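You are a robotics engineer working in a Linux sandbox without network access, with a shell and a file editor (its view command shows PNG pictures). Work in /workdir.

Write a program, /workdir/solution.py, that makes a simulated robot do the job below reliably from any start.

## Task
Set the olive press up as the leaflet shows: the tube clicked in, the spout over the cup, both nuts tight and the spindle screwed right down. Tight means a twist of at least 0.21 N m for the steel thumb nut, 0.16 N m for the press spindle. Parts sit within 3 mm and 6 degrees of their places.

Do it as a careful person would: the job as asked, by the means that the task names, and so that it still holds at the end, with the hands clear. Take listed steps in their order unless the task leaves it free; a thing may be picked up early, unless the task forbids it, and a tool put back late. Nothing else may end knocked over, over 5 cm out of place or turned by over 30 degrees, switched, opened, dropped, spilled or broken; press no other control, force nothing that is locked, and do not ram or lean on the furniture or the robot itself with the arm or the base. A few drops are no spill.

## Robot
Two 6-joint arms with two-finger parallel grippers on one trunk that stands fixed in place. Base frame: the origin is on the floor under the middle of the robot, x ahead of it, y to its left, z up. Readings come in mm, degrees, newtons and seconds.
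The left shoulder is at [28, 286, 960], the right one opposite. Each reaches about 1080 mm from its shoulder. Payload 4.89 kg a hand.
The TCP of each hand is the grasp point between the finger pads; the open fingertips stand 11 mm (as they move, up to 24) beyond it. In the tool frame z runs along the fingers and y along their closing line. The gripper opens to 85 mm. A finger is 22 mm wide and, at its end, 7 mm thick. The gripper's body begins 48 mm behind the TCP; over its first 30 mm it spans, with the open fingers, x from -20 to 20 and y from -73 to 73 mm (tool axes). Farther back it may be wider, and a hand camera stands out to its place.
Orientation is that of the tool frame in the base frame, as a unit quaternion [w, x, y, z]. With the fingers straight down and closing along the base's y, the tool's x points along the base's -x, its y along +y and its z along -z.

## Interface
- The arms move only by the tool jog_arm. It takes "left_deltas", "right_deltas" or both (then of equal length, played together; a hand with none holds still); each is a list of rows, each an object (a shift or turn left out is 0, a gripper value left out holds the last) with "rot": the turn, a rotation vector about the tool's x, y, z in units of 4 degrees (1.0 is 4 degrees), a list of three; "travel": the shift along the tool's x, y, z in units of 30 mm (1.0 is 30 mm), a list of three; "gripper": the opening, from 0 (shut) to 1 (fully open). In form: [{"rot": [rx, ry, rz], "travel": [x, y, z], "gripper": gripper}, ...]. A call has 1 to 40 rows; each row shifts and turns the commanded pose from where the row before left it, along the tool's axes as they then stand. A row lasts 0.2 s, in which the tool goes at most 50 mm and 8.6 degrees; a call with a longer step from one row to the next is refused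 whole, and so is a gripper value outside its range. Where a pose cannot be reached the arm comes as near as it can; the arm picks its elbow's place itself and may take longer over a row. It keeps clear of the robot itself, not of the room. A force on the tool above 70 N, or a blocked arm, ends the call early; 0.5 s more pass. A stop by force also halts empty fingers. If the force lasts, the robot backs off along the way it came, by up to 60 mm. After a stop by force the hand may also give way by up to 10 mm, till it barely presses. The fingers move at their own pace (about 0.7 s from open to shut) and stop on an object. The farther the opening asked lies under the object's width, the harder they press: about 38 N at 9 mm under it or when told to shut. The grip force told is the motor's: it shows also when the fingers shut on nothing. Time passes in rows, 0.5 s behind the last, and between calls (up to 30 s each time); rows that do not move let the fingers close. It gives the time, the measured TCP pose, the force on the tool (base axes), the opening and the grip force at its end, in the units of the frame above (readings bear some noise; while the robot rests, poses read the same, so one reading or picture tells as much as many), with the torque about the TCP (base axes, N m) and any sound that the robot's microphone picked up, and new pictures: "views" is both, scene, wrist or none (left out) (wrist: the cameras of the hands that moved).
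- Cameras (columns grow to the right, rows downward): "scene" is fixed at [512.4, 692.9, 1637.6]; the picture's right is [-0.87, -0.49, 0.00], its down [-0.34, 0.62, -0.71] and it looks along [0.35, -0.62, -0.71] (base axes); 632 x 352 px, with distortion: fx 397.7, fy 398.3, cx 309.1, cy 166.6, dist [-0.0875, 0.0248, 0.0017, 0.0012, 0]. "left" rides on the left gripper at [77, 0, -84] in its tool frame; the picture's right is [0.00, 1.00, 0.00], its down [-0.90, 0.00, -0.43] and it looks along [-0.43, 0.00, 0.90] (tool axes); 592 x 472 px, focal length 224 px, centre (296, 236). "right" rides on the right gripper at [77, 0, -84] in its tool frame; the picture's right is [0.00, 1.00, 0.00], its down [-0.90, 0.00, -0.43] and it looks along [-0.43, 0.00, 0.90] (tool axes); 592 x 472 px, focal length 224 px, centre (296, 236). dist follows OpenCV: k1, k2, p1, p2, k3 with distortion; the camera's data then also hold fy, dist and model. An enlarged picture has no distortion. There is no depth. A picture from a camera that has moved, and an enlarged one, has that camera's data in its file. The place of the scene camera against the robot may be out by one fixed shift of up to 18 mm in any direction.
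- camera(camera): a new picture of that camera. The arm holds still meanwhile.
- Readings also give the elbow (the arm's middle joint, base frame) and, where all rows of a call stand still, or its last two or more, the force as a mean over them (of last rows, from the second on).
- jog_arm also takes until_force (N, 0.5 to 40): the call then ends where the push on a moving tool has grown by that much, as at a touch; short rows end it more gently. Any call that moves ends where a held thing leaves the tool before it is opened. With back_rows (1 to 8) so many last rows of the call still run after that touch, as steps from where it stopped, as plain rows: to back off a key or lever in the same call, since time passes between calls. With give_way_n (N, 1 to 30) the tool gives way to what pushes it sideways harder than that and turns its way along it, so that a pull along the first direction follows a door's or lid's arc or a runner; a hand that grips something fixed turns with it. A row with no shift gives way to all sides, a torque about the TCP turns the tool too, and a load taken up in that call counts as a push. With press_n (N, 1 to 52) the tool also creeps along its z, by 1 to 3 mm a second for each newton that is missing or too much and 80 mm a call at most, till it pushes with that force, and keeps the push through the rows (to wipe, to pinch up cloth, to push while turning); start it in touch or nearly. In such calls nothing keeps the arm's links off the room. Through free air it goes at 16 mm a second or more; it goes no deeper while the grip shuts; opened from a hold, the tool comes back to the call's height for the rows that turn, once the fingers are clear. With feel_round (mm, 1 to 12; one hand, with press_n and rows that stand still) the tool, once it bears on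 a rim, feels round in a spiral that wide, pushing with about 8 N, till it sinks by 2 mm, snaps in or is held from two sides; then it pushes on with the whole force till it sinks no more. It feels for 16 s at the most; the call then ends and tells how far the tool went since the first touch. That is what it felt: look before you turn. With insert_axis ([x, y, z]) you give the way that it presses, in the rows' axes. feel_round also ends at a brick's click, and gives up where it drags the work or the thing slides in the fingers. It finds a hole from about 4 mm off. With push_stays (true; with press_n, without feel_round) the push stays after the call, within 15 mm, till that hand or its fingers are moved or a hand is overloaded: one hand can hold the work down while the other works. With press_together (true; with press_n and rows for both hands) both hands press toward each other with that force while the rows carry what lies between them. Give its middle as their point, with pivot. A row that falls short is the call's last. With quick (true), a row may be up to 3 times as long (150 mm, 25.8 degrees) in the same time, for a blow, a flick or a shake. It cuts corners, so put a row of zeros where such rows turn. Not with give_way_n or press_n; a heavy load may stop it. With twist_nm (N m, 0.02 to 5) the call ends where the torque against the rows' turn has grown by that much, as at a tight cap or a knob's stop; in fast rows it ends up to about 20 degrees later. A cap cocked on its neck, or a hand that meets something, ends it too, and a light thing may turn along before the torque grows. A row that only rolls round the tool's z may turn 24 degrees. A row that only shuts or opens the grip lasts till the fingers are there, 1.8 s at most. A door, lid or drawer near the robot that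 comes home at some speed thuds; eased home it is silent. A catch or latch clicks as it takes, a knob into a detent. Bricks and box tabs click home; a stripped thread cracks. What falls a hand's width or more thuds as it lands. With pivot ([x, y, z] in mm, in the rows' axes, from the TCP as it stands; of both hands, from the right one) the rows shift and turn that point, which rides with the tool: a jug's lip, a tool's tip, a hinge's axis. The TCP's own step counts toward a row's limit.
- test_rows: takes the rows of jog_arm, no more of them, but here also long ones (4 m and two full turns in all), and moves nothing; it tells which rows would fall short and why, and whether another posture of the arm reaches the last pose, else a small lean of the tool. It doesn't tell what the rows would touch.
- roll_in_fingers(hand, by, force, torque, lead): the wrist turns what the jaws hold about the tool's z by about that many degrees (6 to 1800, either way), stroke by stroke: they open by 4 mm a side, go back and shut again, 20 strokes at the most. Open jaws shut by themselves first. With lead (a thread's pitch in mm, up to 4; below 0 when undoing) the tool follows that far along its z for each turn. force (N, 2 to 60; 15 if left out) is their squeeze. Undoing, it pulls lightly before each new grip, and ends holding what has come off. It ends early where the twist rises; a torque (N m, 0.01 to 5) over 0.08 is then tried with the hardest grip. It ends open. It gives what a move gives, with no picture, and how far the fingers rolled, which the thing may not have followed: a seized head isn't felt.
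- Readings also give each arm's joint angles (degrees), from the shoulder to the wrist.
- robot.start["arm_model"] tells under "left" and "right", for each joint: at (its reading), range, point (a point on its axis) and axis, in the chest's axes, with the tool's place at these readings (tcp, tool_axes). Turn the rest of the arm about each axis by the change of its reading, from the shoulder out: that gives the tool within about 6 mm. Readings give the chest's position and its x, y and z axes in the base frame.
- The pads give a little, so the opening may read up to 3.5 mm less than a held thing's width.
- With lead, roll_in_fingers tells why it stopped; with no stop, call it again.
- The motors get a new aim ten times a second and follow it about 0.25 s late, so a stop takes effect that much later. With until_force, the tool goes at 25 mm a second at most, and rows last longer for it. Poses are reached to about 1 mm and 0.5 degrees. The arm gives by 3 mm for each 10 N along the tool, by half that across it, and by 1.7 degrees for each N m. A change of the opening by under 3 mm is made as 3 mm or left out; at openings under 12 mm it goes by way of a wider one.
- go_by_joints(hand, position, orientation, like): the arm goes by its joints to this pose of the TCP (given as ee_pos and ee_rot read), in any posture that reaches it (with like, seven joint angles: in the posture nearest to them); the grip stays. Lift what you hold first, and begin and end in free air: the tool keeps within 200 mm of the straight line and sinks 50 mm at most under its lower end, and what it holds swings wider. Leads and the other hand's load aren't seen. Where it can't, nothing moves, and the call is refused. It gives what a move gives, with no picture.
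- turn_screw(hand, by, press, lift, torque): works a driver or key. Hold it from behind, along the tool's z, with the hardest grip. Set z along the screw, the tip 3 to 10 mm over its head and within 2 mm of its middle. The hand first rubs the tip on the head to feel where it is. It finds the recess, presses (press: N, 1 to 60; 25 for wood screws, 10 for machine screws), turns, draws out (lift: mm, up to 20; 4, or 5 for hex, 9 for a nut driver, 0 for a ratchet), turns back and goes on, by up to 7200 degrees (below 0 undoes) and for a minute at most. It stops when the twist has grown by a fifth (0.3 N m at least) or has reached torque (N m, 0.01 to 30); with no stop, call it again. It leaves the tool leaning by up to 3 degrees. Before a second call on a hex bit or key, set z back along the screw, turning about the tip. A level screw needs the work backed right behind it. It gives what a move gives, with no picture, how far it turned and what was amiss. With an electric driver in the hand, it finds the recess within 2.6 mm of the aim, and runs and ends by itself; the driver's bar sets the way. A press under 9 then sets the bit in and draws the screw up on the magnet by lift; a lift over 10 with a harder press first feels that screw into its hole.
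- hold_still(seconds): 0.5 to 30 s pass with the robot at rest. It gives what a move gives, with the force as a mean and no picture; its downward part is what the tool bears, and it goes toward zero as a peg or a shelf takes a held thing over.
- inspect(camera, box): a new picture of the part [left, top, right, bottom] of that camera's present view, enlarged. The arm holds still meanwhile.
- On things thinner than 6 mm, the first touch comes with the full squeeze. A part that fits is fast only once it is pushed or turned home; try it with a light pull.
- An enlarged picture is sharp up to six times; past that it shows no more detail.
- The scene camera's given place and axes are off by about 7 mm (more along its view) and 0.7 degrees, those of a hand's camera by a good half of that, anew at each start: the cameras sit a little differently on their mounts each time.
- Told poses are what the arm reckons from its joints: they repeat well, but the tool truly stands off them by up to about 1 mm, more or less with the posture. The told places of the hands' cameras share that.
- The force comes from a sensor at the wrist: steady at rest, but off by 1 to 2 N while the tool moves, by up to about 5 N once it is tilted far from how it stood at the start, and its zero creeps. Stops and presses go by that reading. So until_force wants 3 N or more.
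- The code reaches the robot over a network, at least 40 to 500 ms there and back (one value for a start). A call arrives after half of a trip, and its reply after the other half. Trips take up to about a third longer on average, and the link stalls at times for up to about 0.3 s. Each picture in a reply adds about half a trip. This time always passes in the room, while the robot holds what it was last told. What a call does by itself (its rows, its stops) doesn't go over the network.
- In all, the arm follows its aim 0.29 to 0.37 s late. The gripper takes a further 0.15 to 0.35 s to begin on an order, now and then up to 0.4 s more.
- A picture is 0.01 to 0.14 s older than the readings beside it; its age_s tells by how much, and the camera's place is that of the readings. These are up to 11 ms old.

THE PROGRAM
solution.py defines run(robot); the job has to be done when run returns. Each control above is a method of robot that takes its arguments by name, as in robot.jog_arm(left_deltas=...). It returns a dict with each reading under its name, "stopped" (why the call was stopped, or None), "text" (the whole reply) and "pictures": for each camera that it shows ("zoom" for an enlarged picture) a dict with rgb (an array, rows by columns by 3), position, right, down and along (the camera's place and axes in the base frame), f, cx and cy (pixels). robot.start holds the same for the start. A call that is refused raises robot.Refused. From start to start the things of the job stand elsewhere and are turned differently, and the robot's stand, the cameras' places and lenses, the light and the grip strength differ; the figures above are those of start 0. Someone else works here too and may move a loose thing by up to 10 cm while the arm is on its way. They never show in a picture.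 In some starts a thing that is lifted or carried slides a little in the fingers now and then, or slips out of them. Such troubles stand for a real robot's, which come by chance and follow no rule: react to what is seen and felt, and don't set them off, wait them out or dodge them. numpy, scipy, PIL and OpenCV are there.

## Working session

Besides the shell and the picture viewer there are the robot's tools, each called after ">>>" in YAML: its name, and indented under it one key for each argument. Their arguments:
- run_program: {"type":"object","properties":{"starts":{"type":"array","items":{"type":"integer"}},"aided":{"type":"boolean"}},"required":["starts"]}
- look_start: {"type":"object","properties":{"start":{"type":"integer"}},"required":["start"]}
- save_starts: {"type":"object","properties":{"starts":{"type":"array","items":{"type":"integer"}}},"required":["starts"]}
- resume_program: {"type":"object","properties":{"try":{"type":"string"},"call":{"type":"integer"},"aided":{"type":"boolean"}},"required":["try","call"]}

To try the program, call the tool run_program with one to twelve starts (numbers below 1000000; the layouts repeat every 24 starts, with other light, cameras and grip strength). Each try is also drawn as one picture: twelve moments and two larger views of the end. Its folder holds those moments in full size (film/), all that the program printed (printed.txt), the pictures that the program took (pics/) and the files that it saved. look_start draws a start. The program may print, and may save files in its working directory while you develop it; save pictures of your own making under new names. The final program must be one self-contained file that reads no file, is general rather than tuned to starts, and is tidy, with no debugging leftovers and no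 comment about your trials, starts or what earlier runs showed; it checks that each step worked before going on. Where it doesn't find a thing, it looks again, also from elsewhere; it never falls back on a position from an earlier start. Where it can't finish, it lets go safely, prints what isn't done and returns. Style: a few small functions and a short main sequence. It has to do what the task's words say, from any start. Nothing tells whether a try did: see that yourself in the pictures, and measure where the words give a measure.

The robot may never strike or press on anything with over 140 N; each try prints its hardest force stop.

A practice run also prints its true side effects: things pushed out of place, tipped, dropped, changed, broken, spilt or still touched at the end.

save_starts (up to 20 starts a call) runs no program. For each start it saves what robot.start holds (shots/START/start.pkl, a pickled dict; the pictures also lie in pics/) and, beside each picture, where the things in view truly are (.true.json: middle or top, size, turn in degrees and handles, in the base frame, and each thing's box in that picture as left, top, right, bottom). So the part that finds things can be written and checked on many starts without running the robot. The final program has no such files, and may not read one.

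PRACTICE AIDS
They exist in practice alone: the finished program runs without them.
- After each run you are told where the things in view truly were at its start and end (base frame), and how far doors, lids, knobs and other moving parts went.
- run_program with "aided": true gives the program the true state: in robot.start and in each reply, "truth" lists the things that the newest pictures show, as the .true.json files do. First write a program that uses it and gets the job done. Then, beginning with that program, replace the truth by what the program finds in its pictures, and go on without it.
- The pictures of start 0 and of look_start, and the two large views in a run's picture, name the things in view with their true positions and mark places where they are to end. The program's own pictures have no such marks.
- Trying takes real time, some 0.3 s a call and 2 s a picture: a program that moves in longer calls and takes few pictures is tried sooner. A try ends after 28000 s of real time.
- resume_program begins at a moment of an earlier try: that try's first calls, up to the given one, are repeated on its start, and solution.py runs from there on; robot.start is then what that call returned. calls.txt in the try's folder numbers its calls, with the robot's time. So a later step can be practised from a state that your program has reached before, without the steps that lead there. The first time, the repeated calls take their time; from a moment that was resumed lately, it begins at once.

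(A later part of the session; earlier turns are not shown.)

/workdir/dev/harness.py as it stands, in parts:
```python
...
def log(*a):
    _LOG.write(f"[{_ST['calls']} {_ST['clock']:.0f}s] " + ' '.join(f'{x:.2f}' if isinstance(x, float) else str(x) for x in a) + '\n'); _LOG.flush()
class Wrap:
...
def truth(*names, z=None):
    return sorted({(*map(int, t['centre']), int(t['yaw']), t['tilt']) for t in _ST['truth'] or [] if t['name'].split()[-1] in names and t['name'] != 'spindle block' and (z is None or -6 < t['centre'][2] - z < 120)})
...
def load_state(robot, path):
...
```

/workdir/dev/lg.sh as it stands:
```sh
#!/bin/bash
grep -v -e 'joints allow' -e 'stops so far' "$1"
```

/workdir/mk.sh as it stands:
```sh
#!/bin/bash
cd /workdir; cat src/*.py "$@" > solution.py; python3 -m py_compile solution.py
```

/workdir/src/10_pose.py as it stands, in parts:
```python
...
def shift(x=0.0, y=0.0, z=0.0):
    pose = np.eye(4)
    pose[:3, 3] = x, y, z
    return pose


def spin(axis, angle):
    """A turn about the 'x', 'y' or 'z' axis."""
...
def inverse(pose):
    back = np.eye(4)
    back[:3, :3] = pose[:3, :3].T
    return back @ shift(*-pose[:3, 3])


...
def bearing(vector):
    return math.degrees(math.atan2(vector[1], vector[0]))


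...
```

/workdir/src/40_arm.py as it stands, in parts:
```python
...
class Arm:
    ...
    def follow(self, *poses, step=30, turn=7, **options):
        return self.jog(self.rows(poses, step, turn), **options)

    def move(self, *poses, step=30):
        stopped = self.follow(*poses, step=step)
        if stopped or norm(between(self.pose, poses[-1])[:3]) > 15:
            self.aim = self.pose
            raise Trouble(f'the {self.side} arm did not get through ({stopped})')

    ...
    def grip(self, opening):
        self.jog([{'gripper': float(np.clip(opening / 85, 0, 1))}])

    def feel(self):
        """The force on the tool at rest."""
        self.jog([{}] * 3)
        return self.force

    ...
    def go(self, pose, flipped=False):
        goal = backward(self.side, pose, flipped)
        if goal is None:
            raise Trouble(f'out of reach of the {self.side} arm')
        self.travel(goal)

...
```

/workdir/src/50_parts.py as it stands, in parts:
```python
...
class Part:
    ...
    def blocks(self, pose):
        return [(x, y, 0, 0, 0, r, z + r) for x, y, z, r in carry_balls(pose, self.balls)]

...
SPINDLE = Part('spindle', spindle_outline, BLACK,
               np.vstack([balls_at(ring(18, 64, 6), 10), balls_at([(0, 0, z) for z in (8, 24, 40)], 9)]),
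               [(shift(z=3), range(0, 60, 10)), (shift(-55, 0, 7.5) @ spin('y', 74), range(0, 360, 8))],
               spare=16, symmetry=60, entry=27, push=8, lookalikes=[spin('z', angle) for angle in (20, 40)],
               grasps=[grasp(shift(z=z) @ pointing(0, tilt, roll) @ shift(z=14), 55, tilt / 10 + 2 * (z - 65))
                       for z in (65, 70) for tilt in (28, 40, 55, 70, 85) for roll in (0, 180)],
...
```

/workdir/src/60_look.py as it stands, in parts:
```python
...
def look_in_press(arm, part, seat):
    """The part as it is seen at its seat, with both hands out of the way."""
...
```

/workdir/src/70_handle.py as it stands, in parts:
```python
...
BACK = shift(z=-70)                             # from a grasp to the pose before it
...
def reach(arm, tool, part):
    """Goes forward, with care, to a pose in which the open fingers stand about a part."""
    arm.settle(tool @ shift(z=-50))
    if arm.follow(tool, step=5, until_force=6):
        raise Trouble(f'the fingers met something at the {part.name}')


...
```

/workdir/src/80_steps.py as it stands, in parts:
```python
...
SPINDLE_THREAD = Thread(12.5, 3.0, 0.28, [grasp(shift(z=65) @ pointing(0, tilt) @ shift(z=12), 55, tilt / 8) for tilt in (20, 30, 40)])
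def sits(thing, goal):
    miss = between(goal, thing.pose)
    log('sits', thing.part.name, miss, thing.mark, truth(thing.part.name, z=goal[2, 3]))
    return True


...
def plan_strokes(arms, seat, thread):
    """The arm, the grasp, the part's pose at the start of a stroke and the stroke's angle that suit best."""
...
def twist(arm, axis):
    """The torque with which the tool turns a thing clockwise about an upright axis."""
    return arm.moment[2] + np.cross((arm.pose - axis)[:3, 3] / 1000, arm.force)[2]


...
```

```bash
cd /workdir && for s in 0 1 8 10 13; do echo == $s; dev/lg.sh runs/028_start$s/log.txt | grep -e sits -e TROUBLE -e click | cut -c1-200; done
```

```text
== 0
[71 190s] sits cup [ 0.33  0.04 -0.55  0.06 -0.18 -0.  ] 0.85 [(753, -50, 777, -121, 0)]
[90 235s] TROUBLE the pan has shifted in the fingers [(888, 316, 752, -98, 0)]
[142 337s] sits pan [-0.47 -0.21 -0.11  0.09 -0.13  0.43] 0.91 [(856, -49, 822, -90, 0)]
[183 411s] sits tube [ 0.5  -1.22 -1.08 -0.03  0.05 -0.  ] 0.61 [(871, -50, 846, 141, 0)]
[195 427s] click 20 [-4.3  2.9 28.4] [-0.11 -0.06 -1.8 ] [ 0.41 -0.11 -0.91]
[200 433s] sits pan [ 0.26 -1.61 -0.22  0.08 -0.15  0.37] 0.85 [(857, -50, 822, -90, 0)]
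[245 523s] sits mat [-2.1  -0.53 -0.64 -0.29 -0.08  0.  ] 0.49 [(869, -51, 819, -39, 0)]
[286 604s] sits mat [-2.96 -0.19 -1.79 -0.16 -0.23  0.  ] 0.39 [(869, -51, 829, -15, 0)]
[332 693s] sits disc [-2.33 -1.01 -0.38  0.08 -0.17 -0.  ] 0.94 [(869, -51, 836, -6, 0)]
[379 786s] sits mat [-1.13 -3.16 -0.78  0.87 -0.15 -0.  ] 0.64 [(869, -51, 843, -25, 0)]
[419 870s] sits mat [-2.13 -0.98 -0.03  0.32  0.06  0.  ] 0.69 [(869, -51, 853, -15, 0)]
[460 938s] sits block [ 0.93 -0.07 -0.58 -0.   -0.13  0.  ] 0.71 [(872, -50, 876, -102, 0)]
[551 1095s] sits beam [-0.59  0.54 -0.11  0.17  0.28  0.43] 0.75 [(870, -49, 916, -90, 0)]
[602 1170s] sits nut [-0.26 -1.26 -0.38 -0.07  0.   -0.  ] 0.85 [(870, -155, 944, -85, 0)]
[690 1425s] sits nut [-0.09 -1.07 -0.31 -0.08  0.02 -0.  ] 0.85 [(870, -155, 936, -91, 0)]
[728 1491s] sits nut [-0.14 -0.56 -0.04 -0.05  0.32 -0.  ] 0.85 [(870, -155, 936, -91, 0), (870, 55, 944, -43, 0)]
[905 1834s] sits nut [-0.13 -0.31 -0.13 -0.02  0.31 -0.  ] 0.85 [(870, -155, 936, -91, 0), (870, 55, 936, -53, 0)]
[950 1906s] sits spindle [-0.56  0.32 -0.11 -0.04  0.08  0.14] 0.78 [(870, -49, 943, -90, 0)]
== 1
[69 195s] sits cup [-0.75 -0.11  0.15  0.26 -0.18 -0.  ] 0.89 [(752, -50, 777, 61, 0)]
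[102 261s] sits pan [-0.16  0.15  0.21 -0.03 -0.    0.35] 0.91 [(856, -49, 822, -90, 0)]
[142 336s] sits tube [ 0.26 -1.85 -0.28 -0.04  0.   -0.  ] 0.59 [(871, -51, 846, 147, 0)]
[154 353s] click 12 [-1.2  1.1 15.6] [-0.11 -0.24 -2.1 ] [ 0.41 -0.11 -0.91]
[159 360s] sits pan [ 0.24 -1.54  0.3  -0.04 -0.    0.22] 0.88 [(857, -50, 822, -90, 0)]
[203 448s] sits mat [-1.42 -0.69 -0.14 -0.05 -0.05  0.  ] 0.49 [(870, -51, 819, 46, 180)]
[245 533s] sits mat [-2.97  0.01 -1.31  0.15 -0.29 -0.  ] 0.39 [(870, -51, 829, 46, 180)]
[284 614s] sits disc [-2.68 -1.21  0.11 -0.04 -0.07  0.  ] 0.95 [(868, -52, 836, -5, 0)]
[323 697s] sits mat [-3.87 -3.44  0.13  1.27 -0.83 -0.01] 0.69 [(869, -52, 843, 85, 180)]
[369 788s] sits mat [-2.39 -0.61  0.36 -0.11  0.1  -0.  ] 0.73 [(869, -51, 853, 76, 180)]
[410 856s] sits block [ 0.02 -0.17 -0.11 -0.03 -0.01  0.  ] 0.74 [(871, -50, 876, -163, 0)]
[420 876s] TROUBLE the beam is no longer where it was [(923, 444, 752, -154, 0)]
[472 960s] sits beam [-0.12  0.58  0.15 -0.17  0.48 -0.6 ] 0.80 [(870, -49, 916, 90, 0)]
[522 1033s] sits nut [-0.22 -0.28  0.16 -0.01  0.29 -0.  ] 0.83 [(870, -155, 944, -51, 0)]
[612 1286s] sits nut [-0.36 -0.18  0.3   0.03  0.28  0.  ] 0.85 [(870, -155, 936, -57, 0)]
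[705 1410s] TROUBLE the nut would not go into its place [(863, 53, 969, -166, 0), (870, -155, 936, -57, 0)]
[760 1504s] sits nut [-0.27 -0.43  0.06 -0.02  0.22 -0.  ] 0.84 [(870, -155, 936, -57, 0), (870, 55, 944, -173, 0)]
[847 1756s] sits nut [-0.26 -0.54  0.01 -0.1   0.19 -0.  ] 0.83 [(870, -155, 936, -57, 0), (870, 55, 936, 176, 0)]
[860 1780s] TROUBLE the right arm did not get through (stopped in row 3 (right hand): the force on the tool passed its limit at 74 N (the readings are from after the stop); the commanded pose is now t
[876 1810s] TROUBLE the fingers met something at the spindle [(774, -566, 757, -114, 74)]
[923 1894s] sits spindle [-0.03  0.58  0.28 -0.04 -0.05  0.1 ] 0.79 [(870, -49, 943, 150, 0)]
== 8
[69 185s] sits cup [-0.06  0.39  0.01  0.06 -0.05 -0.  ] 0.88 [(803, -50, 777, -48, 0)]
[106 260s] sits pan [ 0.49 -0.45  0.42  0.03  0.    0.82] 0.90 [(907, -50, 822, -89, 0)]
[147 332s] sits tube [ 0.42  0.22 -0.34  0.09  0.02  0.  ] 0.64 [(922, -49, 846, 159, 0)]
[160 350s] click 16 [-2.1  1.2 20.2] [-0.41  0.27 -2.17] [ 0.55 -0.15 -0.82]
[165 357s] sits pan [ 1.09 -0.6   0.26  0.03  0.01  0.9 ] 0.87 [(908, -50, 822, -89, 0)]
[208 440s] sits mat [-1.63 -1.21 -0.17 -0.01 -0.04  0.  ] 0.49 [(920, -51, 819, -3, 0)]
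[254 530s] sits mat [-3.33 -0.45 -0.83 -0.21 -0.39  0.  ] 0.45 [(920, -51, 829, -37, 0)]
[297 618s] sits disc [-2.49 -1.07  0.15  0.02 -0.09 -0.  ] 0.93 [(920, -51, 836, -5, 0)]
[336 698s] sits mat [-2.   -3.52 -0.35  1.13 -0.62 -0.01] 0.67 [(920, -51, 843, 5, 0)]
[379 782s] sits mat [-2.74 -0.53  0.32  0.11 -0.15 -0.  ] 0.67 [(920, -50, 853, -26, 0)]
[423 854s] sits block [ 0.13 -0.19 -0.02  0.02 -0.11 -0.  ] 0.75 [(922, -50, 876, -151, 0)]
[471 930s] sits beam [-0.91 -0.92  0.47 -0.09  0.54 -0.49] 0.80 [(920, -51, 916, -90, 0)]
[508 990s] sits nut [-0.21 -0.48  0.41 -0.02  0.2  -0.  ] 0.81 [(920, -155, 944, 145, 0)]
[1007 1618s] sits nut [-0.41 -0.19  0.46  0.01  0.06  0.  ] 0.81 [(920, -155, 936, 139, 0)]
[1044 1681s] sits nut [ 0.01 -0.58  0.42 -0.02  0.06 -0.  ] 0.83 [(920, -155, 936, 139, 0), (920, 55, 944, 155, 0)]
[1169 1981s] sits nut [-0.38 -0.41  0.3   0.    0.26  0.  ] 0.85 [(920, -155, 936, 139, 0), (920, 55, 936, 143, 0)]
[1244 2107s] sits spindle [-0.69 -0.84  0.51  0.02  0.06 -4.43] 0.80 [(920, -51, 943, 25, 0)]
== 10
[53 159s] TROUBLE the fingers missed the cup [(855, 422, 763, 124, 0)]
[91 230s] sits cup [ 0.05  0.67 -0.02 -0.01 -0.16  0.  ] 0.84 [(753, -100, 777, 114, 0)]
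[127 300s] sits pan [-0.96  0.59  0.12  0.02 -0.03  0.11] 0.90 [(855, -99, 822, -90, 0)]
[166 372s] sits tube [-0.41 -0.67 -0.51 -0.03  0.05 -0.  ] 0.60 [(870, -99, 846, 147, 0)]
[180 391s] click 20 [-1.   2.8 25. ] [ 0.28  0.23 -3.07] [ 0.55 -0.15 -0.82]
[185 397s] sits pan [-1.21  0.18  0.18 -0.03 -0.01  0.19] 0.87 [(855, -99, 822, -90, 0)]
[229 482s] sits mat [ 1.22 -0.58 -0.21  0.03 -0.07 -0.  ] 0.39 [(871, -99, 819, -18, 0)]
[273 567s] sits mat [-3.06 -0.77 -1.55 -0.51 -0.22  0.  ] 0.41 [(868, -100, 829, 66, 180)]
[319 656s] sits disc [-2.5  -0.95  0.01 -0.02 -0.03  0.  ] 0.94 [(867, -100, 836, 4, 0)]
[365 743s] sits mat [-1.86 -3.28 -0.74  1.09 -0.52 -0.  ] 0.61 [(868, -100, 843, -4, 0)]
[409 828s] sits mat [-0.42 -0.45  0.04  0.23  0.08  0.  ] 0.66 [(869, -99, 853, -25, 0)]
[449 894s] sits block [ 0.25 -0.41 -0.33 -0.04 -0.02  0.  ] 0.73 [(870, -99, 876, 45, 0)]
[498 977s] sits beam [-1.07 -0.33 -0.1  -0.08  0.62 -0.34] 0.76 [(870, -100, 916, 90, 0)]
[534 1032s] sits nut [-0.27  0.34 -0.18  0.05  0.32  0.  ] 0.86 [(870, -205, 944, 24, 0)]
[628 1288s] sits nut [-0.02  0.13 -0.24  0.09  0.34  0.  ] 0.85 [(870, -205, 936, 19, 0)]
[665 1350s] sits nut [-0.06  0.32 -0.16 -0.02  0.25 -0.  ] 0.83 [(870, -205, 936, 19, 0), (870, 5, 944, -60, 0)]
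[784 1630s] sits nut [ 0.13  0.13 -0.13 -0.07  0.28 -0.  ] 0.84 [(870, -205, 936, 19, 0), (870, 5, 936, -72, 0)]
[827 1697s] sits spindle [-0.59 -0.34  0.23  0.08  0.1   0.1 ] 0.77 [(870, -100, 943, -90, 0)]
== 13
[71 188s] sits cup [-0.43 -0.06 -0.01  0.22 -0.15 -0.  ] 0.87 [(753, -50, 777, 75, 0)]
[104 254s] sits pan [-0.67  0.05  0.09  0.08 -0.06  0.51] 0.89 [(856, -49, 822, -90, 0)]
[148 337s] sits tube [-0.09 -1.14 -0.77  0.02  0.02  0.  ] 0.58 [(870, -50, 846, 172, 0)]
[162 356s] click 20 [-2.   0.7 27. ] [-0.13 -0.02 -1.8 ] [ 0.41 -0.11 -0.91]
[167 363s] sits pan [-0.05 -1.44  0.07  0.1  -0.04  0.47] 0.85 [(856, -51, 822, -90, 0)]
[207 443s] sits mat [-1.68 -0.57 -0.24 -0.27 -0.09  0.  ] 0.45 [(869, -52, 819, -26, 0)]
[251 529s] sits mat [-2.84 -0.61 -1.73 -0.37 -0.15  0.  ] 0.37 [(870, -51, 829, -36, 0)]
[295 618s] sits disc [-2.42 -1.22 -0.05  0.04 -0.08 -0.  ] 0.93 [(868, -52, 836, 49, 180)]
[338 702s] sits mat [-1.65 -3.21 -1.27  0.71 -0.62 -0.  ] 0.56 [(869, -52, 843, 55, 180)]
[380 786s] sits mat [-2.18 -0.97  0.14  0.37  0.04  0.  ] 0.68 [(869, -51, 853, -26, 0)]
[423 854s] sits block [-0.57  0.61 -0.31 -0.02  0.04 -0.  ] 0.76 [(870, -50, 876, -122, 0)]
[469 928s] sits beam [ 0.54 -0.4   0.17  0.15  0.38  0.14] 0.74 [(871, -51, 916, -90, 0)]
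[503 981s] sits nut [0.01 0.34 0.13 0.02 0.28 0.  ] 0.85 [(870, -155, 944, -109, 0)]
[591 1230s] sits nut [-0.03  0.39  0.12  0.    0.32  0.  ] 0.83 [(870, -155, 936, -115, 0)]
[632 1301s] sits nut [-0.04 -0.32 -0.03 -0.15  0.12 -0.  ] 0.84 [(870, -155, 936, -115, 0), (870, 55, 944, -11, 0)]
[725 1566s] sits nut [ 0.02 -0.08 -0.13 -0.17  0.15 -0.  ] 0.84 [(870, -155, 936, -115, 0), (870, 55, 936, -19, 0)]
[767 1638s] sits spindle [ 1.03 -0.56  0.22 -0.04 -0.   -1.14] 0.77 [(871, -51, 943, 89, 0)]
```

```bash
cd /workdir && dev/lg.sh runs/028_start8/log.txt | awk -F'[][ ]' '$2>508 && $2<1010' | grep -e stroke | cut -c1-120 | head -60; echo; dev/lg.sh runs/028_start0/log.txt | awk -F'[][ ]' '$2>600 && $2<690' | grep -v -e TEXT -e '  at '| cut -c1-120 | head -50
```

```text
[517 1012s] stroke 120.16 False 0.02 7.08 [ 0.5 -0.2  0.7] [(920, -155, 944, 27, 0), (922, -50, 876, -151, 0)]
[521 1024s] stroke 77.67 True -0.05 6.81 [0.7 0.  0.5] [(920, -155, 943, -50, 0), (922, -50, 876, -151, 0)]
[553 1057s] stroke 57.61 False 0.03 6.61 [0.9 0.  0.1] [(920, -155, 943, -108, 0), (922, -50, 876, -151, 0)]
[557 1067s] stroke 77.48 True -0.07 6.34 [ 0.1 -0.4  0.1] [(920, -155, 943, 174, 0), (922, -50, 876, -151, 0)]
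[589 1100s] stroke 58.02 False 0.04 6.14 [ 0.7 -0.8 -0.2] [(920, -155, 943, 118, 0), (922, -50, 876, -151, 0)]
[593 1110s] stroke 74.89 True 0.00 5.88 [ 0.4 -0.2  0.2] [(920, -155, 942, 43, 0), (922, -50, 876, -151, 0)]
[625 1143s] stroke 57.74 False 0.04 5.68 [0.7 0.1 0.5] [(920, -155, 942, -15, 0), (922, -50, 876, -151, 0)]
[629 1156s] stroke 109.45 True -0.02 5.30 [ 1.2 -0.1  0.3] [(920, -155, 942, -124, 0), (922, -50, 876, -151, 0)]
[661 1188s] stroke 57.73 False 0.04 5.10 [ 0.5  0.1 -0.3] [(920, -155, 942, 179, 0), (922, -50, 876, -151, 0)]
[665 1200s] stroke 100.35 True 0.01 4.75 [ 0.5 -0.2  0.3] [(920, -155, 941, 79, 0), (922, -50, 876, -151, 0)]
[697 1232s] stroke 58.16 False 0.00 4.55 [0.6 0.1 0.3] [(920, -155, 941, 21, 0), (922, -50, 876, -151, 0)]
[701 1242s] stroke 70.22 True -0.04 4.31 [ 0.6 -0.5  0.1] [(920, -155, 941, -48, 0), (922, -50, 876, -151, 0)]
[733 1274s] stroke 57.58 False 0.07 4.11 [ 0.5 -0.4  0.3] [(920, -155, 941, -107, 0), (922, -50, 876, -151, 0)]
[737 1285s] stroke 76.51 True -0.04 3.84 [ 0.1 -0.3  0.6] [(920, -155, 940, 177, 0), (922, -50, 876, -151, 0)]
[769 1317s] stroke 57.77 False 0.01 3.64 [0.9 0.1 0.4] [(920, -155, 940, 120, 0), (922, -50, 876, -151, 0)]
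[773 1330s] stroke 111.29 True -0.03 3.25 [1.  0.  0.4] [(920, -155, 940, 8, 0), (922, -50, 876, -151, 0)]
[805 1362s] stroke 58.16 False 0.01 3.05 [0.7 0.  0.4] [(920, -155, 940, -51, 0), (922, -50, 876, -151, 0)]
[809 1374s] stroke 98.14 True -0.01 2.71 [ 0.4 -0.3  0.8] [(920, -155, 939, -149, 0), (922, -50, 876, -151, 0)]
[841 1407s] stroke 57.82 False 0.02 2.51 [ 0.6 -0.1  0.3] [(920, -155, 939, 152, 0), (922, -50, 876, -151, 0)]
[845 1421s] stroke 117.08 True 0.01 2.10 [0.5 0.1 0.4] [(920, -155, 939, 35, 0), (922, -50, 876, -151, 0)]
[877 1453s] stroke 57.94 False 0.03 1.90 [0.8 0.2 0.6] [(920, -155, 938, -25, 0), (922, -50, 876, -151, 0)]
[881 1463s] stroke 69.28 True -0.01 1.66 [0.8 0.3 0.7] [(920, -155, 938, -96, 0), (922, -50, 876, -151, 0)]
[913 1496s] stroke 57.90 False 0.01 1.46 [ 1.1 -0.1  0.6] [(920, -155, 938, -151, 0), (922, -50, 876, -151, 0)]
[917 1509s] stroke 119.81 False 0.04 1.05 [ 1.  -0.5  0.2] [(920, -155, 938, 89, 0), (922, -50, 876, -151, 0)]
[921 1517s] stroke 55.19 True -0.05 0.85 [ 0.8 -0.3  0.5] [(920, -155, 937, 34, 0), (922, -50, 876, -151, 0)]
[953 1550s] stroke 57.89 False 0.00 0.65 [0.8 0.1 0.6] [(920, -155, 937, -25, 0), (922, -50, 876, -151, 0)]
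[957 1563s] stroke 99.40 True -0.05 0.31 [ 0.8 -0.1  0.6] [(920, -155, 937, -126, 0), (922, -50, 876, -151, 0)]
[989 1595s] stroke 57.82 False 0.05 0.11 [ 0.6 -0.4  0.5] [(920, -155, 937, 177, 0), (922, -50, 876, -151, 0)]
[993 1602s] stroke 34.11 True -0.23 -0.01 [ 0.8 -0.4  0.5] [(920, -155, 936, 145, 0), (922, -50, 876, -151, 0)]
[1002 1612s] stroke 10.78 True 0.46 -0.05 [ 0.8 -0.3  1.1] [(920, -155, 936, 139, 0), (922, -50, 876, -151, 0)]

[602 1170s] sits nut [-0.26 -1.26 -0.38 -0.07  0.   -0.  ] 0.85 [(870, -155, 944, -85, 0)]
[602 1170s] STATE 11nut
[602 1170s] strokes 50.18 right 20.00 74.79 120
[612 1194s] stroke 119.79 False 0.03 7.08 [-0.2 -0.6  0.8] [(870, -155, 944, 153, 0), (872, -50, 876, -102, 0)]
[616 1207s] stroke 119.66 False 0.03 6.67 [-0.5 -0.1  0.6] [(870, -155, 943, 32, 0), (872, -50, 876, -102, 0)]
[620 1220s] stroke 119.78 False 0.02 6.25 [-0.4 -0.8 -0.2] [(870, -155, 943, -89, 0), (872, -50, 876, -102, 0)]
[624 1233s] stroke 119.65 False 0.02 5.84 [-0.4 -1.   0.3] [(870, -155, 942, 151, 0), (872, -50, 876, -102, 0)]
[628 1246s] stroke 119.79 False 0.04 5.42 [-0.3 -0.2  0.5] [(870, -155, 942, 31, 0), (872, -50, 876, -102, 0)]
[632 1259s] stroke 119.54 False 0.03 5.01 [ 0.5 -0.3  0. ] [(870, -155, 941, -89, 0), (872, -50, 876, -102, 0)]
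[636 1272s] stroke 119.65 False 0.04 4.59 [-0.2 -0.7  0.5] [(870, -155, 941, 151, 0), (872, -50, 876, -102, 0)]
[640 1284s] stroke 119.46 False 0.04 4.18 [-0.5 -1.  -0.1] [(870, -155, 941, 31, 0), (872, -50, 876, -102, 0)]
[644 1297s] stroke 119.64 False 0.03 3.76 [-0.6  0.  -0.4] [(870, -155, 940, -89, 0), (872, -50, 876, -102, 0)]
[648 1310s] stroke 120.00 False 0.03 3.34 [ 0.2 -0.6  0.2] [(870, -155, 940, 150, 0), (872, -50, 876, -102, 0)]
[652 1324s] stroke 119.54 False 0.06 2.93 [ 0.1 -0.8 -0.6] [(870, -155, 939, 30, 0), (872, -50, 876, -102, 0)]
[656 1336s] stroke 119.79 False 0.02 2.51 [-0.8 -0.4 -0.4] [(870, -155, 939, -90, 0), (872, -50, 876, -102, 0)]
[660 1349s] stroke 119.54 False 0.03 2.10 [ 0.3 -0.6 -0.7] [(870, -155, 939, 150, 0), (872, -50, 876, -102, 0)]
[664 1362s] stroke 119.72 False 0.04 1.68 [-0.1 -0.7 -0.6] [(870, -155, 938, 30, 0), (872, -50, 876, -102, 0)]
[668 1375s] stroke 119.65 False 0.03 1.27 [-0.4 -0.7 -0.8] [(870, -155, 938, -90, 0), (872, -50, 876, -102, 0)]
[672 1387s] stroke 119.79 False 0.05 0.85 [-0.4 -0.4  0.1] [(870, -155, 937, 150, 0), (872, -50, 876, -102, 0)]
[676 1400s] stroke 119.89 False 0.05 0.43 [-0.5 -0.8  0.1] [(870, -155, 937, 30, 0), (872, -50, 876, -102, 0)]
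[680 1413s] stroke 118.15 True -0.28 0.02 [-0.1 -0.7 -0.9] [(870, -155, 936, -88, 0), (872, -50, 876, -102, 0)]
[682 1415s]     step 0.18
[683 1416s]     step 0.42
[685 1419s] stroke 2.48 True 0.45 0.02 [ 0.  -0.7 -0.3] [(870, -155, 936, -91, 0), (872, -50, 876, -102, 0)]
```

```bash
cd /workdir && dev/lg.sh runs/028_start1/log.txt | awk -F'[][ ]' '$2>612 && $2<762' | grep -v '  down' | cut -c1-200; echo;  dev/lg.sh runs/028_start1/log.txt | awk -F'[][ ]' '$2>846 && $2<900' | cut -c1-220
```

```text
[616 1294s] round right nut [ 679. -411.] 1.00; spindle [ 774. -568.] 0.41; stand [ 749. -463.] 1.00;
[617 1294s] closer nut [ 679.09 -410.25  740.  ] 0.8165861
[617 1294s] plan nut True 96.43 [-12.  37. 124. 191.  89.  -2.] [ 23.  52.  53. 135.  91.   2.]
[621 1304s] seen nut [ 0.14 -0.24 -0.    0.    0.    0.  ] 0.8470156
[628 1316s] grip nut 29.50 [-1.1  0.4  0.6]
[633 1327s] hold nut [-3.56 -0.53  4.03  0.   -0.89 -0.01] 0.68
[642 1339s] lower [-0.23  0.19  3.71] [-0.2 -0.4  5.2] [0.1 0.1]
[646 1342s] hold nut [ 0.4  -0.14 -0.64  0.02  2.43  0.  ] 0.74
[654 1353s] lower [-0.31 -0.49  3.67] [0.  0.  8.1] [0.08 0.02]
[658 1355s] hold nut [ 1.82  0.03 -1.88 -0.   -4.95 -0.03] 0.80
[665 1364s] lower [ 0.19 -0.28  5.19] [-0.5 -0.5  8.1] [-0.05 -0.03]
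[669 1367s] hold nut [-3.74  0.28  4.43 -0.02  1.65  0.02] 0.70
[677 1378s] lower [ 0.23 -0.06  3.08] [-0.3 -0.1  5.4] [ 0.05 -0.05]
[681 1380s] hold nut [ 0.64 -0.1  -0.73  0.   -0.18 -0.  ] 0.71
[688 1390s] lower [0.47 0.23 3.39] [0.6 0.6 6.6] [-0.12  0.05]
[692 1392s] hold nut [ 0.08  0.1   0.21 -0.02  2.05  0.02] 0.74
[704 1409s] lower [0.32 0.39 2.73] [-0.2 -0.7  9.1] [ 0.03 -0.02]
[705 1410s] TROUBLE the nut would not go into its place [(863, 53, 969, -166, 0), (870, -155, 936, -57, 0)]
[720 1438s] lower [-0.19 -0.   -2.57] [-0.4 -0.4  7.9] [ 0.28 -0.18]
[728 1450s] round right nut [ 673. -410.] 0.96; spindle [ 774. -568.] 0.46; stand [ 749. -463.] 1.00;
[729 1450s] closer nut [ 672.61 -409.49  740.  ] 0.77961326
[729 1450s] plan nut True 96.43 [-12.  37. 125. 192.  89.  -2.] [ 23.  52.  53. 135.  91.   2.]
[733 1461s] seen nut [ 0.59 -0.4  -0.    0.    0.    0.  ] 0.8610115
[737 1468s] grip nut 29.50 [-0.7  0.3  0.6]
[742 1480s] hold nut [-0.5  -0.44  0.9  -0.03  2.74  0.01] 0.69
[754 1496s] lower [ 1.14  0.25 -0.71] [0.7 0.  8.9] [1.07 0.05]
[760 1504s] sits nut [-0.27 -0.43  0.06 -0.02  0.22 -0.  ] 0.84 [(870, -155, 936, -57, 0), (870, 55, 944, -173, 0)]
[760 1504s] STATE 12nut
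[760 1504s] strokes 47.62 left 30.00 29.94 120

[847 1756s] sits nut [-0.26 -0.54  0.01 -0.1   0.19 -0.  ] 0.83 [(870, -155, 936, -57, 0), (870, 55, 936, 176, 0)]
[847 1756s] aim off [-1.71 -2.19  0.72 -0.58  0.23 -0.45]
[852 1764s] round right spindle [ 775. -568.] 0.47; stand [ 750. -463.] 1.00;
[853 1764s] closer spindle [ 806.71 -581.03  747.5 ] 0.55368125
[853 1764s] plan spindle True 93.23 [-22.  44. 110. 188.  91.   2.] [  7.  45.  67. 139.  59. 135.]
[857 1775s] seen spindle [ 0.38  2.37  1.38  1.8  -1.02 59.27] 0.7951782
[860 1780s]    TEXT stopped in row 3 (right hand): the force on the tool passed its limit at 74 N (the readings are from after the stop); the commanded pose is now the measured one
[860 1780s]    at [ 729.8 -510.5  808.4] [-1.0, -0.5, 6.4] 71.60
[860 1780s] TROUBLE the right arm did not get through (stopped in row 3 (right hand): the force on the tool passed its limit at 74 N (the readings are from after the stop); the commanded pose is now the measured one) [(7
[862 1785s] aim off [ 0.18  3.73  1.55  1.65 -0.07 -0.4 ]
[865 1790s] round right spindle [ 775. -567.] 0.44; stand [ 744. -449.] 0.91;
[866 1790s] closer spindle [ 806.52 -580.76  747.5 ] 0.6440614
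[866 1790s] plan spindle True 97.25 [-22.  41. 102. 162.  90.   2.] [  20.   47.   77.  177.  107. -168.]
[870 1800s] seen spindle [-0.13  0.3  -0.44  0.37 -0.21 59.23] 0.6890899
[876 1810s]    TEXT stopped in row 3 (right hand): the force on the tool passed its limit at 72 N (the readings are from after the stop); the commanded pose is now the measured one
[876 1810s]    at [ 744.5 -509.9  803.7] [-2.5, 1.6, 7.7] 70.90
[876 1810s] TROUBLE the fingers met something at the spindle [(774, -566, 757, -114, 74)]
[878 1814s] aim off [-0.12  2.03  1.16  1.12 -0.05 -0.16]
[881 1818s] round right spindle [ 774. -568.] 0.45; stand [ 743. -432.] 0.99;
[882 1818s] closer spindle [ 806.35 -581.07  747.5 ] 0.68340814
[882 1818s] plan spindle True 101.03 [-22.  49. 113. 208.  92.   2.] [ 10.  47.  56. 122.  69. 133.]
[886 1830s] seen spindle [ 0.12  0.43  0.41  0.52 -0.    0.04] 0.62280864
[893 1842s] grip spindle 54.70 [-1.1  0.5  1. ]
[899 1854s] hold spindle [-0.07  0.68 -0.28  0.13  1.02 -0.32] 0.81
```

```bash
cd /workdir && cat dev/mont.py; ls runs/028_start1/ | grep -e hold_nut -e look_spindle | grep jpg | tr '\n' ' '; python3 - <<'E'
import cv2,glob,numpy as np
fs=sorted(glob.glob('/workdir/runs/028_start1/f0*_hold_nut.jpg'))
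ims=[cv2.imread(f) for f in fs]
ims=[cv2.resize(i,(760,int(760*i.shape[0]/i.shape[1]))) for i in ims]
h=max(i.shape[0] for i in ims)
ims=[np.pad(i,((0,h-i.shape[0]),(0,0),(0,0))) for i in ims][:8]
while len(ims)%2: ims.append(ims[0]*0)
cv2.imwrite('/tmp/m.png',np.vstack([np.hstack(ims[i:i+2]) for i in range(0,len(ims),2)]))
E
```

```text
import sys,cv2,numpy as np,pickle
def mont(ims,out,cols=2,scale=1.0):
    ims=[cv2.resize(i,None,fx=scale,fy=scale,interpolation=cv2.INTER_CUBIC if scale>1 else cv2.INTER_AREA) if scale!=1 else i for i in ims]
    h=max(i.shape[0] for i in ims); w=max(i.shape[1] for i in ims)
    rows=(len(ims)+cols-1)//cols
    M=np.zeros((rows*h,cols*w,3),np.uint8)
    for k,i in enumerate(ims):
        if i.ndim==2: i=cv2.cvtColor(i,cv2.COLOR_GRAY2BGR)
        M[k//cols*h:k//cols*h+i.shape[0],k%cols*w:k%cols*w+i.shape[1]]=i
    cv2.imwrite(out,M)
if __name__=='__main__':
    out,cols,scale=sys.argv[1],int(sys.argv[2]),float(sys.argv[3])
    mont([cv2.imread(f) for f in sys.argv[4:]],out,cols,scale)
f0493_hold_nut.jpg f0506_hold_nut.jpg f0633_hold_nut.jpg f0646_hold_nut.jpg f0658_hold_nut.jpg f0669_hold_nut.jpg f0681_hold_nut.jpg f0692_hold_nut.jpg f0742_hold_nut.jpg f0853_look_spindle.jpg f0857_look_spindle.jpg f0866_look_spindle.jpg f0870_look_spindle.jpg f0882_look_spindle.jpg f0886_look_spindle.jpg 
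```

View /tmp/m.png

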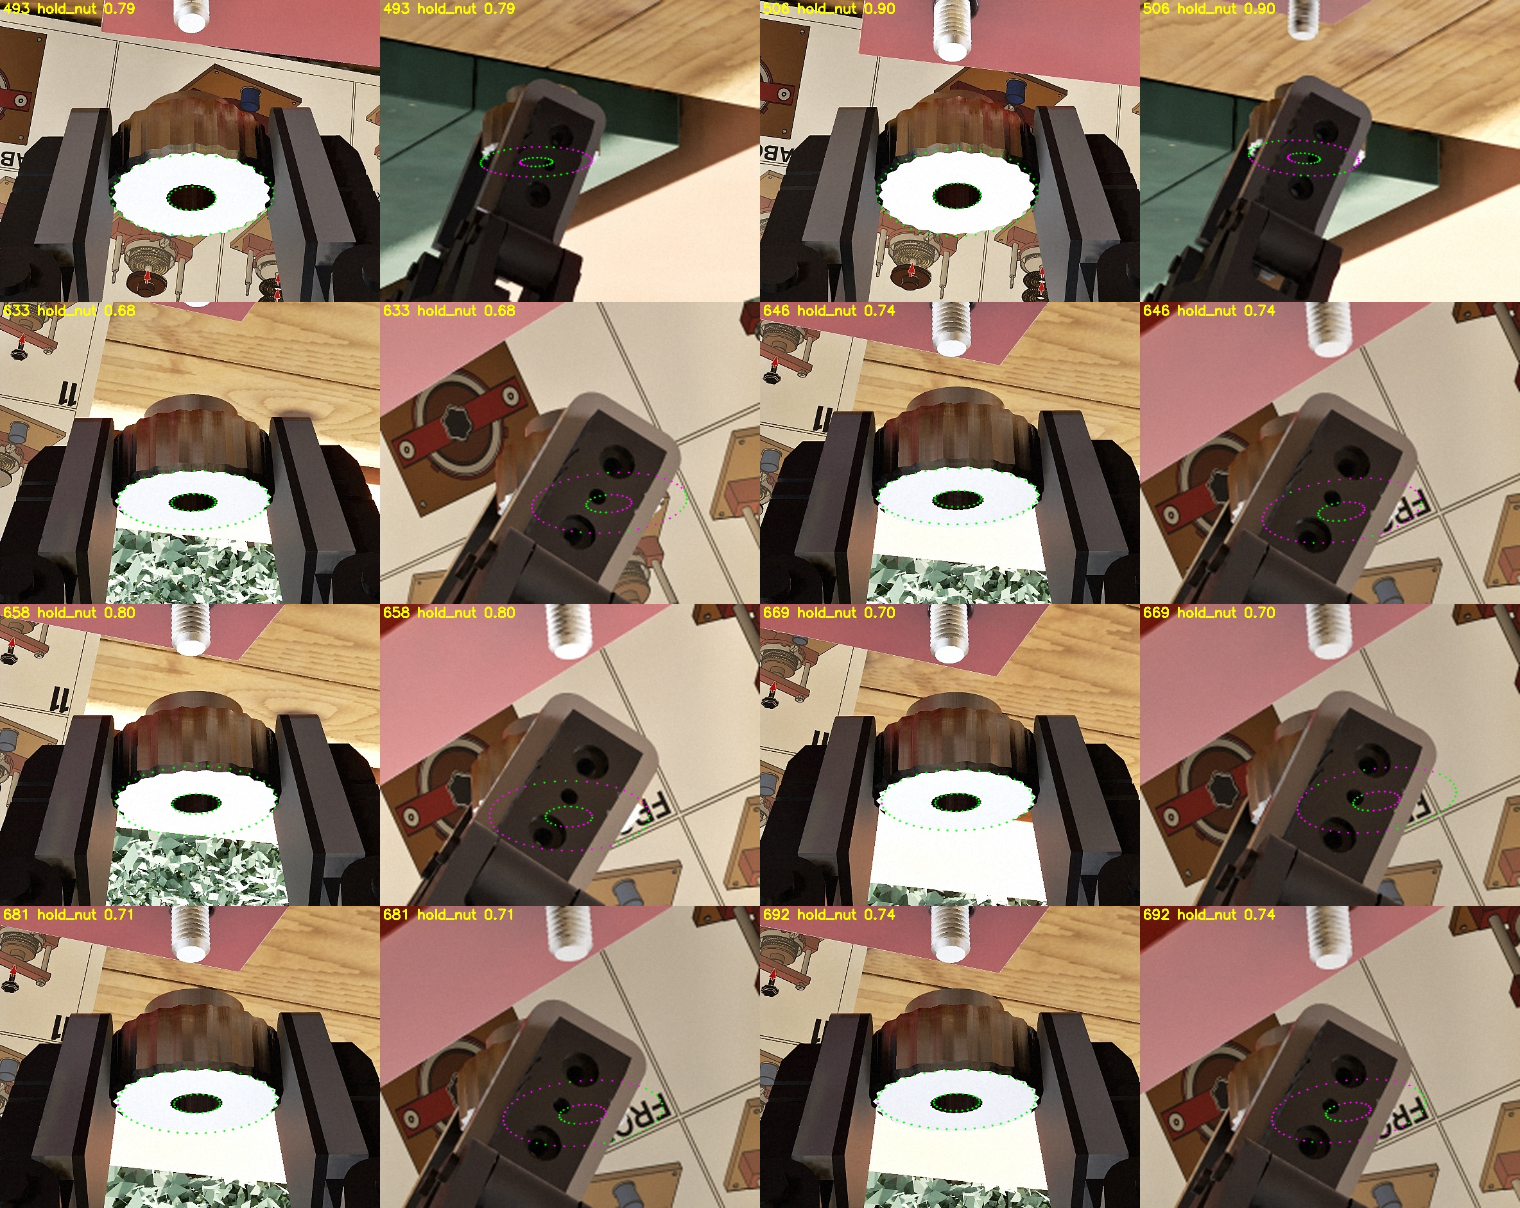

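```bash
cd /workdir
cat > dev/s5.py <<'E'
def run(robot):
    import traceback, glob
    robot = Wrap(robot)
    here = np.array(robot.start['right_ee_pos']); clock = robot.start['clock']
    best = min(glob.glob('/workdir/runs/028_start*/state_13spindle.pkl'), key=lambda f: abs(pickle.load(open(f, 'rb'))['clock'] - clock))
    log(best)
    L, R, _ = load_state(robot, best); arms = (R, L)
    try:
        part, thread, seat = SPINDLE, SPINDLE_THREAD, shift(z=894)
        del R.blocks['spindle', 0]
        arm, way, start, swing = plan_strokes(arms, seat, thread)
        height = thread.length
        arm.blocks['spindle', 0] = part.blocks(start @ shift(z=height))
        arm.grip(way.width + 12)
        arm.go(start @ shift(z=height) @ way.hold @ BACK)
        reach(arm, start @ shift(z=height) @ way.hold, part)
        for n in range(30):
            here = start @ shift(z=height)
            helix = lambda angles, sink=0: [here @ shift(z=-sink - thread.pitch * a / 360) @ spin('z', -a) @ way.hold for a in angles]
            f0 = arm.feel(); free = twist(arm, start)
            arm.grip(40); log('closed', arm.opening, arm.force - f0, twist(arm, start) - free, truth('spindle'))
            stopped = arm.follow(*helix(np.arange(5, min(swing, 100) + 1, 5), 1), twist_nm=0.22)
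            log('turned', arm.opening, arm.force - f0, twist(arm, start) - free, stopped is not None)
            angle = -bearing((inverse(here) @ arm.pose @ inverse(way.hold))[:, 0]); tight = False
            if stopped:
                for a in np.arange(angle + 2, angle + 25, 2):
                    arm.follow(*helix([a])); log('   step', a, arm.opening, arm.force - f0, twist(arm, start) - free, truth('spindle', 'block', 'mat', 'beam'))
                    if twist(arm, start) - free > 0.33: tight = True; break
                angle = -bearing((inverse(here) @ arm.pose @ inverse(way.hold))[:, 0])
            t = twist(arm, start); arm.grip(way.width + 12); t -= twist(arm, start)
            arm.move(*helix(np.linspace(angle, 0, math.ceil(abs(angle) / 6.9) + 2), thread.pitch * angle / 720))
            height -= thread.pitch * angle / 360
            log('stroke', angle, t, height, truth('spindle', 'block'))
            if tight and t > 0.25 or height < -5: break
        arm.move(arm.aim @ BACK, step=10)
        arm.blocks['spindle', 0] = part.blocks(start)
        sits(look_in_press(arm, part, seat), arm.press @ seat)
    except Exception: log('FAILED', traceback.format_exc()[-900:])
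E
./mk.sh dev/harness.py dev/s5.py
```

```text
(no output)
```

>>> resume_program:
  try: "028_start13"
  call: 767
  aided: true

```text
start 13: the program ran to its end; ended at 1953 s after 126 calls; force stops 0; side effects: none; picture: runs/029_start13/film.png
truly, at the start (base frame, mm): blue tasting cup middle [765.0, 334.0, 763.0], turned 104.0 degrees; spouted oil pan middle [742.0, 188.0, 752.0], turned -87.0 degrees; woven press mat middle [907.0, -261.0, 806.0], turned -2.0 degrees; woven press mat middle [905.0, -313.0, 806.0], turned -2.0 degrees; steel press disc middle [901.0, -469.0, 806.0], turned -2.0 degrees; woven press mat middle [904.0, -365.0, 806.0], turned -2.0 degrees; woven press mat middle [902.0, -417.0, 806.0], turned -2.0 degrees; wooden pressure block middle [726.0, -252.0, 758.0], turned -122.0 degrees; red cross beam middle [942.0, 264.0, 752.0], turned -56.0 degrees; centre tube middle [635.0, 322.0, 751.0], turned 176.0 degrees; steel thumb nut middle [778.0, -581.0, 748.0], turned -50.0 degrees; steel thumb nut middle [718.0, -381.0, 748.0], turned -159.0 degrees; press spindle middle [876.0, -604.0, 757.0], turned -180.0 degrees
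truly, at the end (base frame, mm): blue tasting cup middle [753.0, -50.0, 777.0], turned 75.0 degrees; spouted oil pan middle [856.0, -51.0, 822.0], turned -90.0 degrees; woven press mat middle [869.0, -51.0, 853.0], turned -26.0 degrees; woven press mat middle [868.0, -52.0, 829.0], turned -35.0 degrees; steel press disc middle [868.0, -52.0, 836.0], turned 49.0 degrees; woven press mat middle [869.0, -52.0, 819.0], turned -26.0 degrees; woven press mat middle [869.0, -52.0, 843.0], turned 55.0 degrees; wooden pressure block middle [870.0, -50.0, 876.0], turned -122.0 degrees; red cross beam middle [871.0, -51.0, 916.0], turned -90.0 degrees; centre tube middle [870.0, -51.0, 845.0], turned 173.0 degrees; steel thumb nut middle [870.0, 55.0, 936.0], turned -19.0 degrees; steel thumb nut middle [870.0, -155.0, 936.0], turned -115.0 degrees; press spindle middle [871.0, -51.0, 932.0], turned 94.0 degrees; spindle block middle [750.0, -462.0, 755.0], turned -90.0 degrees; mat rack middle [904.0, -366.0, 761.0], turned -92.0 degrees
```

```bash
cd /workdir; ls runs | tail -3; cut -c1-260 runs/029_start13/log.txt
```

```text
028_start2
028_start8
029_start13
[0 0s] /workdir/runs/028_start13/state_13spindle.pkl
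[767 0s] strokes 63.49 right 30.00 89.95 120
[777 1655s] closed 48.10 [-3.4 -2.2  0.1] -0.03 [(871, -51, 943, 89, 0)]
[778 1660s] turned 47.70 [-2.1 -0.3 -0.1] 0.14 False
[780 1666s] stroke 99.72 0.08 11.67 [(870, -50, 876, -122, 0), (871, -51, 943, -10, 0)]
[782 1668s] closed 53.50 [-3.3  0.6  1.9] 0.05 [(871, -51, 943, -12, 0)]
[783 1673s] turned 53.50 [-0.9  1.   2. ] 0.15 False
[785 1679s] stroke 99.81 0.03 10.84 [(870, -50, 876, -122, 0), (871, -51, 942, -112, 0)]
[787 1682s] closed 54.40 [-2.8 -0.7  0.9] 0.03 [(871, -51, 942, -112, 0)]
[788 1686s] turned 54.40 [-2.4  0.2  1.8] 0.09 False
[790 1692s] stroke 99.92 0.04 10.00 [(870, -50, 876, -122, 0), (871, -51, 942, 148, 0)]
[792 1695s] closed 48.10 [-0.3 -0.4 -0.3] -0.02 [(871, -51, 942, 148, 0)]
[793 1700s] turned 48.10 [-1.3  0.9  2. ] 0.06 False
[795 1705s] stroke 99.69 0.05 9.17 [(870, -50, 876, -122, 0), (871, -51, 941, 49, 0)]
[797 1708s] closed 53.50 [-2.5  0.9  1.8] -0.01 [(871, -51, 941, 48, 0)]
[798 1713s] turned 53.50 [-1.5 -0.1  1.9] 0.12 False
[800 1718s] stroke 99.92 0.03 8.34 [(870, -50, 876, -122, 0), (871, -51, 941, -52, 0)]
[802 1721s] closed 54.40 [-3.2 -0.6  0.8] -0.02 [(871, -51, 941, -52, 0)]
[803 1726s] turned 54.40 [-2.1  0.7  1.7] 0.13 False
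[805 1732s] stroke 99.73 0.05 7.51 [(870, -50, 876, -122, 0), (871, -51, 940, -152, 0)]
[807 1735s] closed 48.10 [-0.3 -0.2  0.2] -0.01 [(871, -51, 940, -152, 0)]
[808 1739s] turned 47.70 [-1.6  0.9  2. ] 0.09 False
[810 1745s] stroke 99.81 0.04 6.68 [(870, -50, 876, -122, 0), (871, -51, 940, 109, 0)]
[812 1748s] closed 53.50 [-2.6  0.4  1.1] 0.00 [(871, -51, 940, 108, 0)]
[813 1752s] turned 53.50 [-1.8  1.3  1.8] 0.12 False
[815 1758s] stroke 99.84 0.03 5.85 [(870, -50, 876, -122, 0), (871, -51, 939, 8, 0)]
[817 1761s] closed 54.40 [-2.7 -0.4  0.3] -0.01 [(871, -51, 939, 8, 0)]
[818 1766s] turned 54.40 [-0.9  0.8  2.2] 0.12 False
[820 1771s] stroke 99.83 0.04 5.01 [(870, -50, 876, -122, 0), (871, -51, 938, -92, 0)]
[822 1774s] closed 48.10 [-2.9  1.   0.8] -0.04 [(871, -51, 938, -91, 0)]
[823 1779s] turned 47.70 [-1.   0.6  1.8] 0.10 False
[825 1785s] stroke 99.70 -0.01 4.18 [(870, -50, 876, -122, 0), (871, -51, 938, 169, 0)]
[827 1787s] closed 53.50 [-1.9  1.4  1.3] 0.03 [(871, -51, 938, 168, 0)]
[828 1792s] turned 53.50 [-1.6  2.2  2.6] 0.13 False
[830 1798s] stroke 99.92 0.05 3.35 [(870, -50, 876, -122, 0), (871, -51, 937, 68, 0)]
[832 1801s] closed 54.00 [-2.6 -1.   0.5] 0.05 [(871, -51, 937, 68, 0)]
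[833 1806s] turned 54.00 [-1.6  0.8  1.5] 0.15 False
[835 1811s] stroke 99.86 -0.00 2.52 [(870, -50, 876, -122, 0), (871, -51, 937, -31, 0)]
[837 1814s] closed 48.10 [0.  0.1 0. ] -0.00 [(871, -51, 937, -31, 0)]
[838 1818s] turned 47.70 [-0.9  0.1  2.3] 0.12 False
[840 1824s] stroke 99.80 0.01 1.69 [(870, -50, 876, -122, 0), (871, -51, 936, -131, 0)]
[842 1826s] closed 53.50 [-2.4  0.8  1. ] 0.01 [(871, -51, 936, -132, 0)]
[843 1831s] turned 53.50 [-1.6  0.8  2.1] 0.07 False
[845 1837s] stroke 99.70 0.05 0.86 [(870, -50, 876, -122, 0), (871, -51, 936, 129, 0)]
[847 1840s] closed 54.00 [-3.3 -0.1  0.7] -0.00 [(871, -51, 936, 128, 0)]
[848 1844s] turned 54.00 [-1.7  0.3  1.8] 0.13 False
[850 1850s] stroke 99.84 0.09 0.02 [(870, -50, 876, -122, 0), (871, -51, 935, 29, 0)]
[852 1853s] closed 47.70 [-2.5  0.4 -0.2] -0.01 [(871, -51, 935, 29, 0)]
[853 1858s] turned 47.70 [-2.1  0.6  0.3] 0.08 False
[855 1864s] stroke 100.03 0.03 -0.81 [(870, -50, 876, -122, 0), (871, -51, 935, -71, 0)]
[857 1867s] closed 53.50 [-2.4  0.5  1.4] 0.00 [(871, -51, 935, -72, 0)]
[858 1871s] turned 53.50 [-1.1  0.7  1.7] 0.11 False
[860 1877s] stroke 99.80 0.04 -1.64 [(870, -50, 876, -122, 0), (871, -51, 934, -171, 0)]
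[862 1880s] closed 54.00 [-2.3 -0.7  0.8] 0.02 [(871, -51, 934, -172, 0)]
[863 1885s] turned 54.00 [-0.9  0.2  1.9] 0.16 False
[865 1891s] stroke 99.67 0.05 -2.47 [(870, -50, 876, -122, 0), (871, -51, 934, 89, 0)]
[867 1894s] closed 47.70 [-3.7 -2.2 -0.2] -0.03 [(871, -51, 934, 89, 0)]
[868 1899s] turned 47.70 [-3.8 -1.7  2.6] 0.13 False
[870 1905s] stroke 99.97 0.02 -3.30 [(870, -50, 876, -122, 0), (871, -51, 933, -11, 0)]
[872 1907s] closed 53.50 [-2.9  0.5  0.6] 0.03 [(871, -51, 933, -12, 0)]
[873 1912s] turned 53.50 [-2.7  0.2  1.5] 0.13 False
[875 1918s] stroke 99.84 0.02 -4.14 [(870, -50, 876, -122, 0), (871, -51, 932, -112, 0)]
[877 1921s] closed 54.40 [-3.4  0.2  0.3] 0.01 [(871, -51, 932, -112, 0)]
[878 1925s] turned 54.40 [-1.7  1.   2.6] 0.08 False
[880 1931s] stroke 99.81 0.03 -4.97 [(870, -50, 876, -122, 0), (871, -51, 932, 148, 0)]
[882 1934s] closed 47.70 [-2.8 -1.9 -0.9] 0.02 [(871, -51, 932, 149, 0)]
[883 1938s]    TEXT stopped in row 12 (right hand): the torque grew by the amount asked; the commanded pose is now the measured one
[883 1938s]    at [867.7 -54.2 960.8] [-2.6, 2.2, 1.5] 47.70
[883 1938s] turned 47.70 [-1.1  1.8 -0.5] -0.28 True
[884 1939s]    step 54.97 47.70 [-4.5 -1.3 -1.1] 0.26 [(868, -52, 829, -35, 0), (869, -52, 819, -26, 0), (869, -52, 843, 55, 180), (869, -51, 853, -26, 0), (870, -50, 876, -122, 0), (871, -51, 916, -90, 0), (871, -51, 932, 96, 0)]
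[885 1940s]    step 56.97 47.70 [-3.3 -2.  -1.2] 0.38 [(868, -52, 829, -35, 0), (869, -52, 819, -26, 0), (869, -52, 843, 55, 180), (869, -51, 853, -26, 0), (870, -50, 876, -122, 0), (871, -51, 916, -90, 0), (871, -51, 932, 94, 0)]
[887 1944s] stroke 55.96 0.30 -5.43 [(870, -50, 876, -122, 0), (871, -51, 932, 94, 0)]
[893 1953s] sits spindle [ 0.48 -0.31  1.29 -0.12  0.19  3.67] 0.72 [(871, -51, 932, 94, 0)]
```

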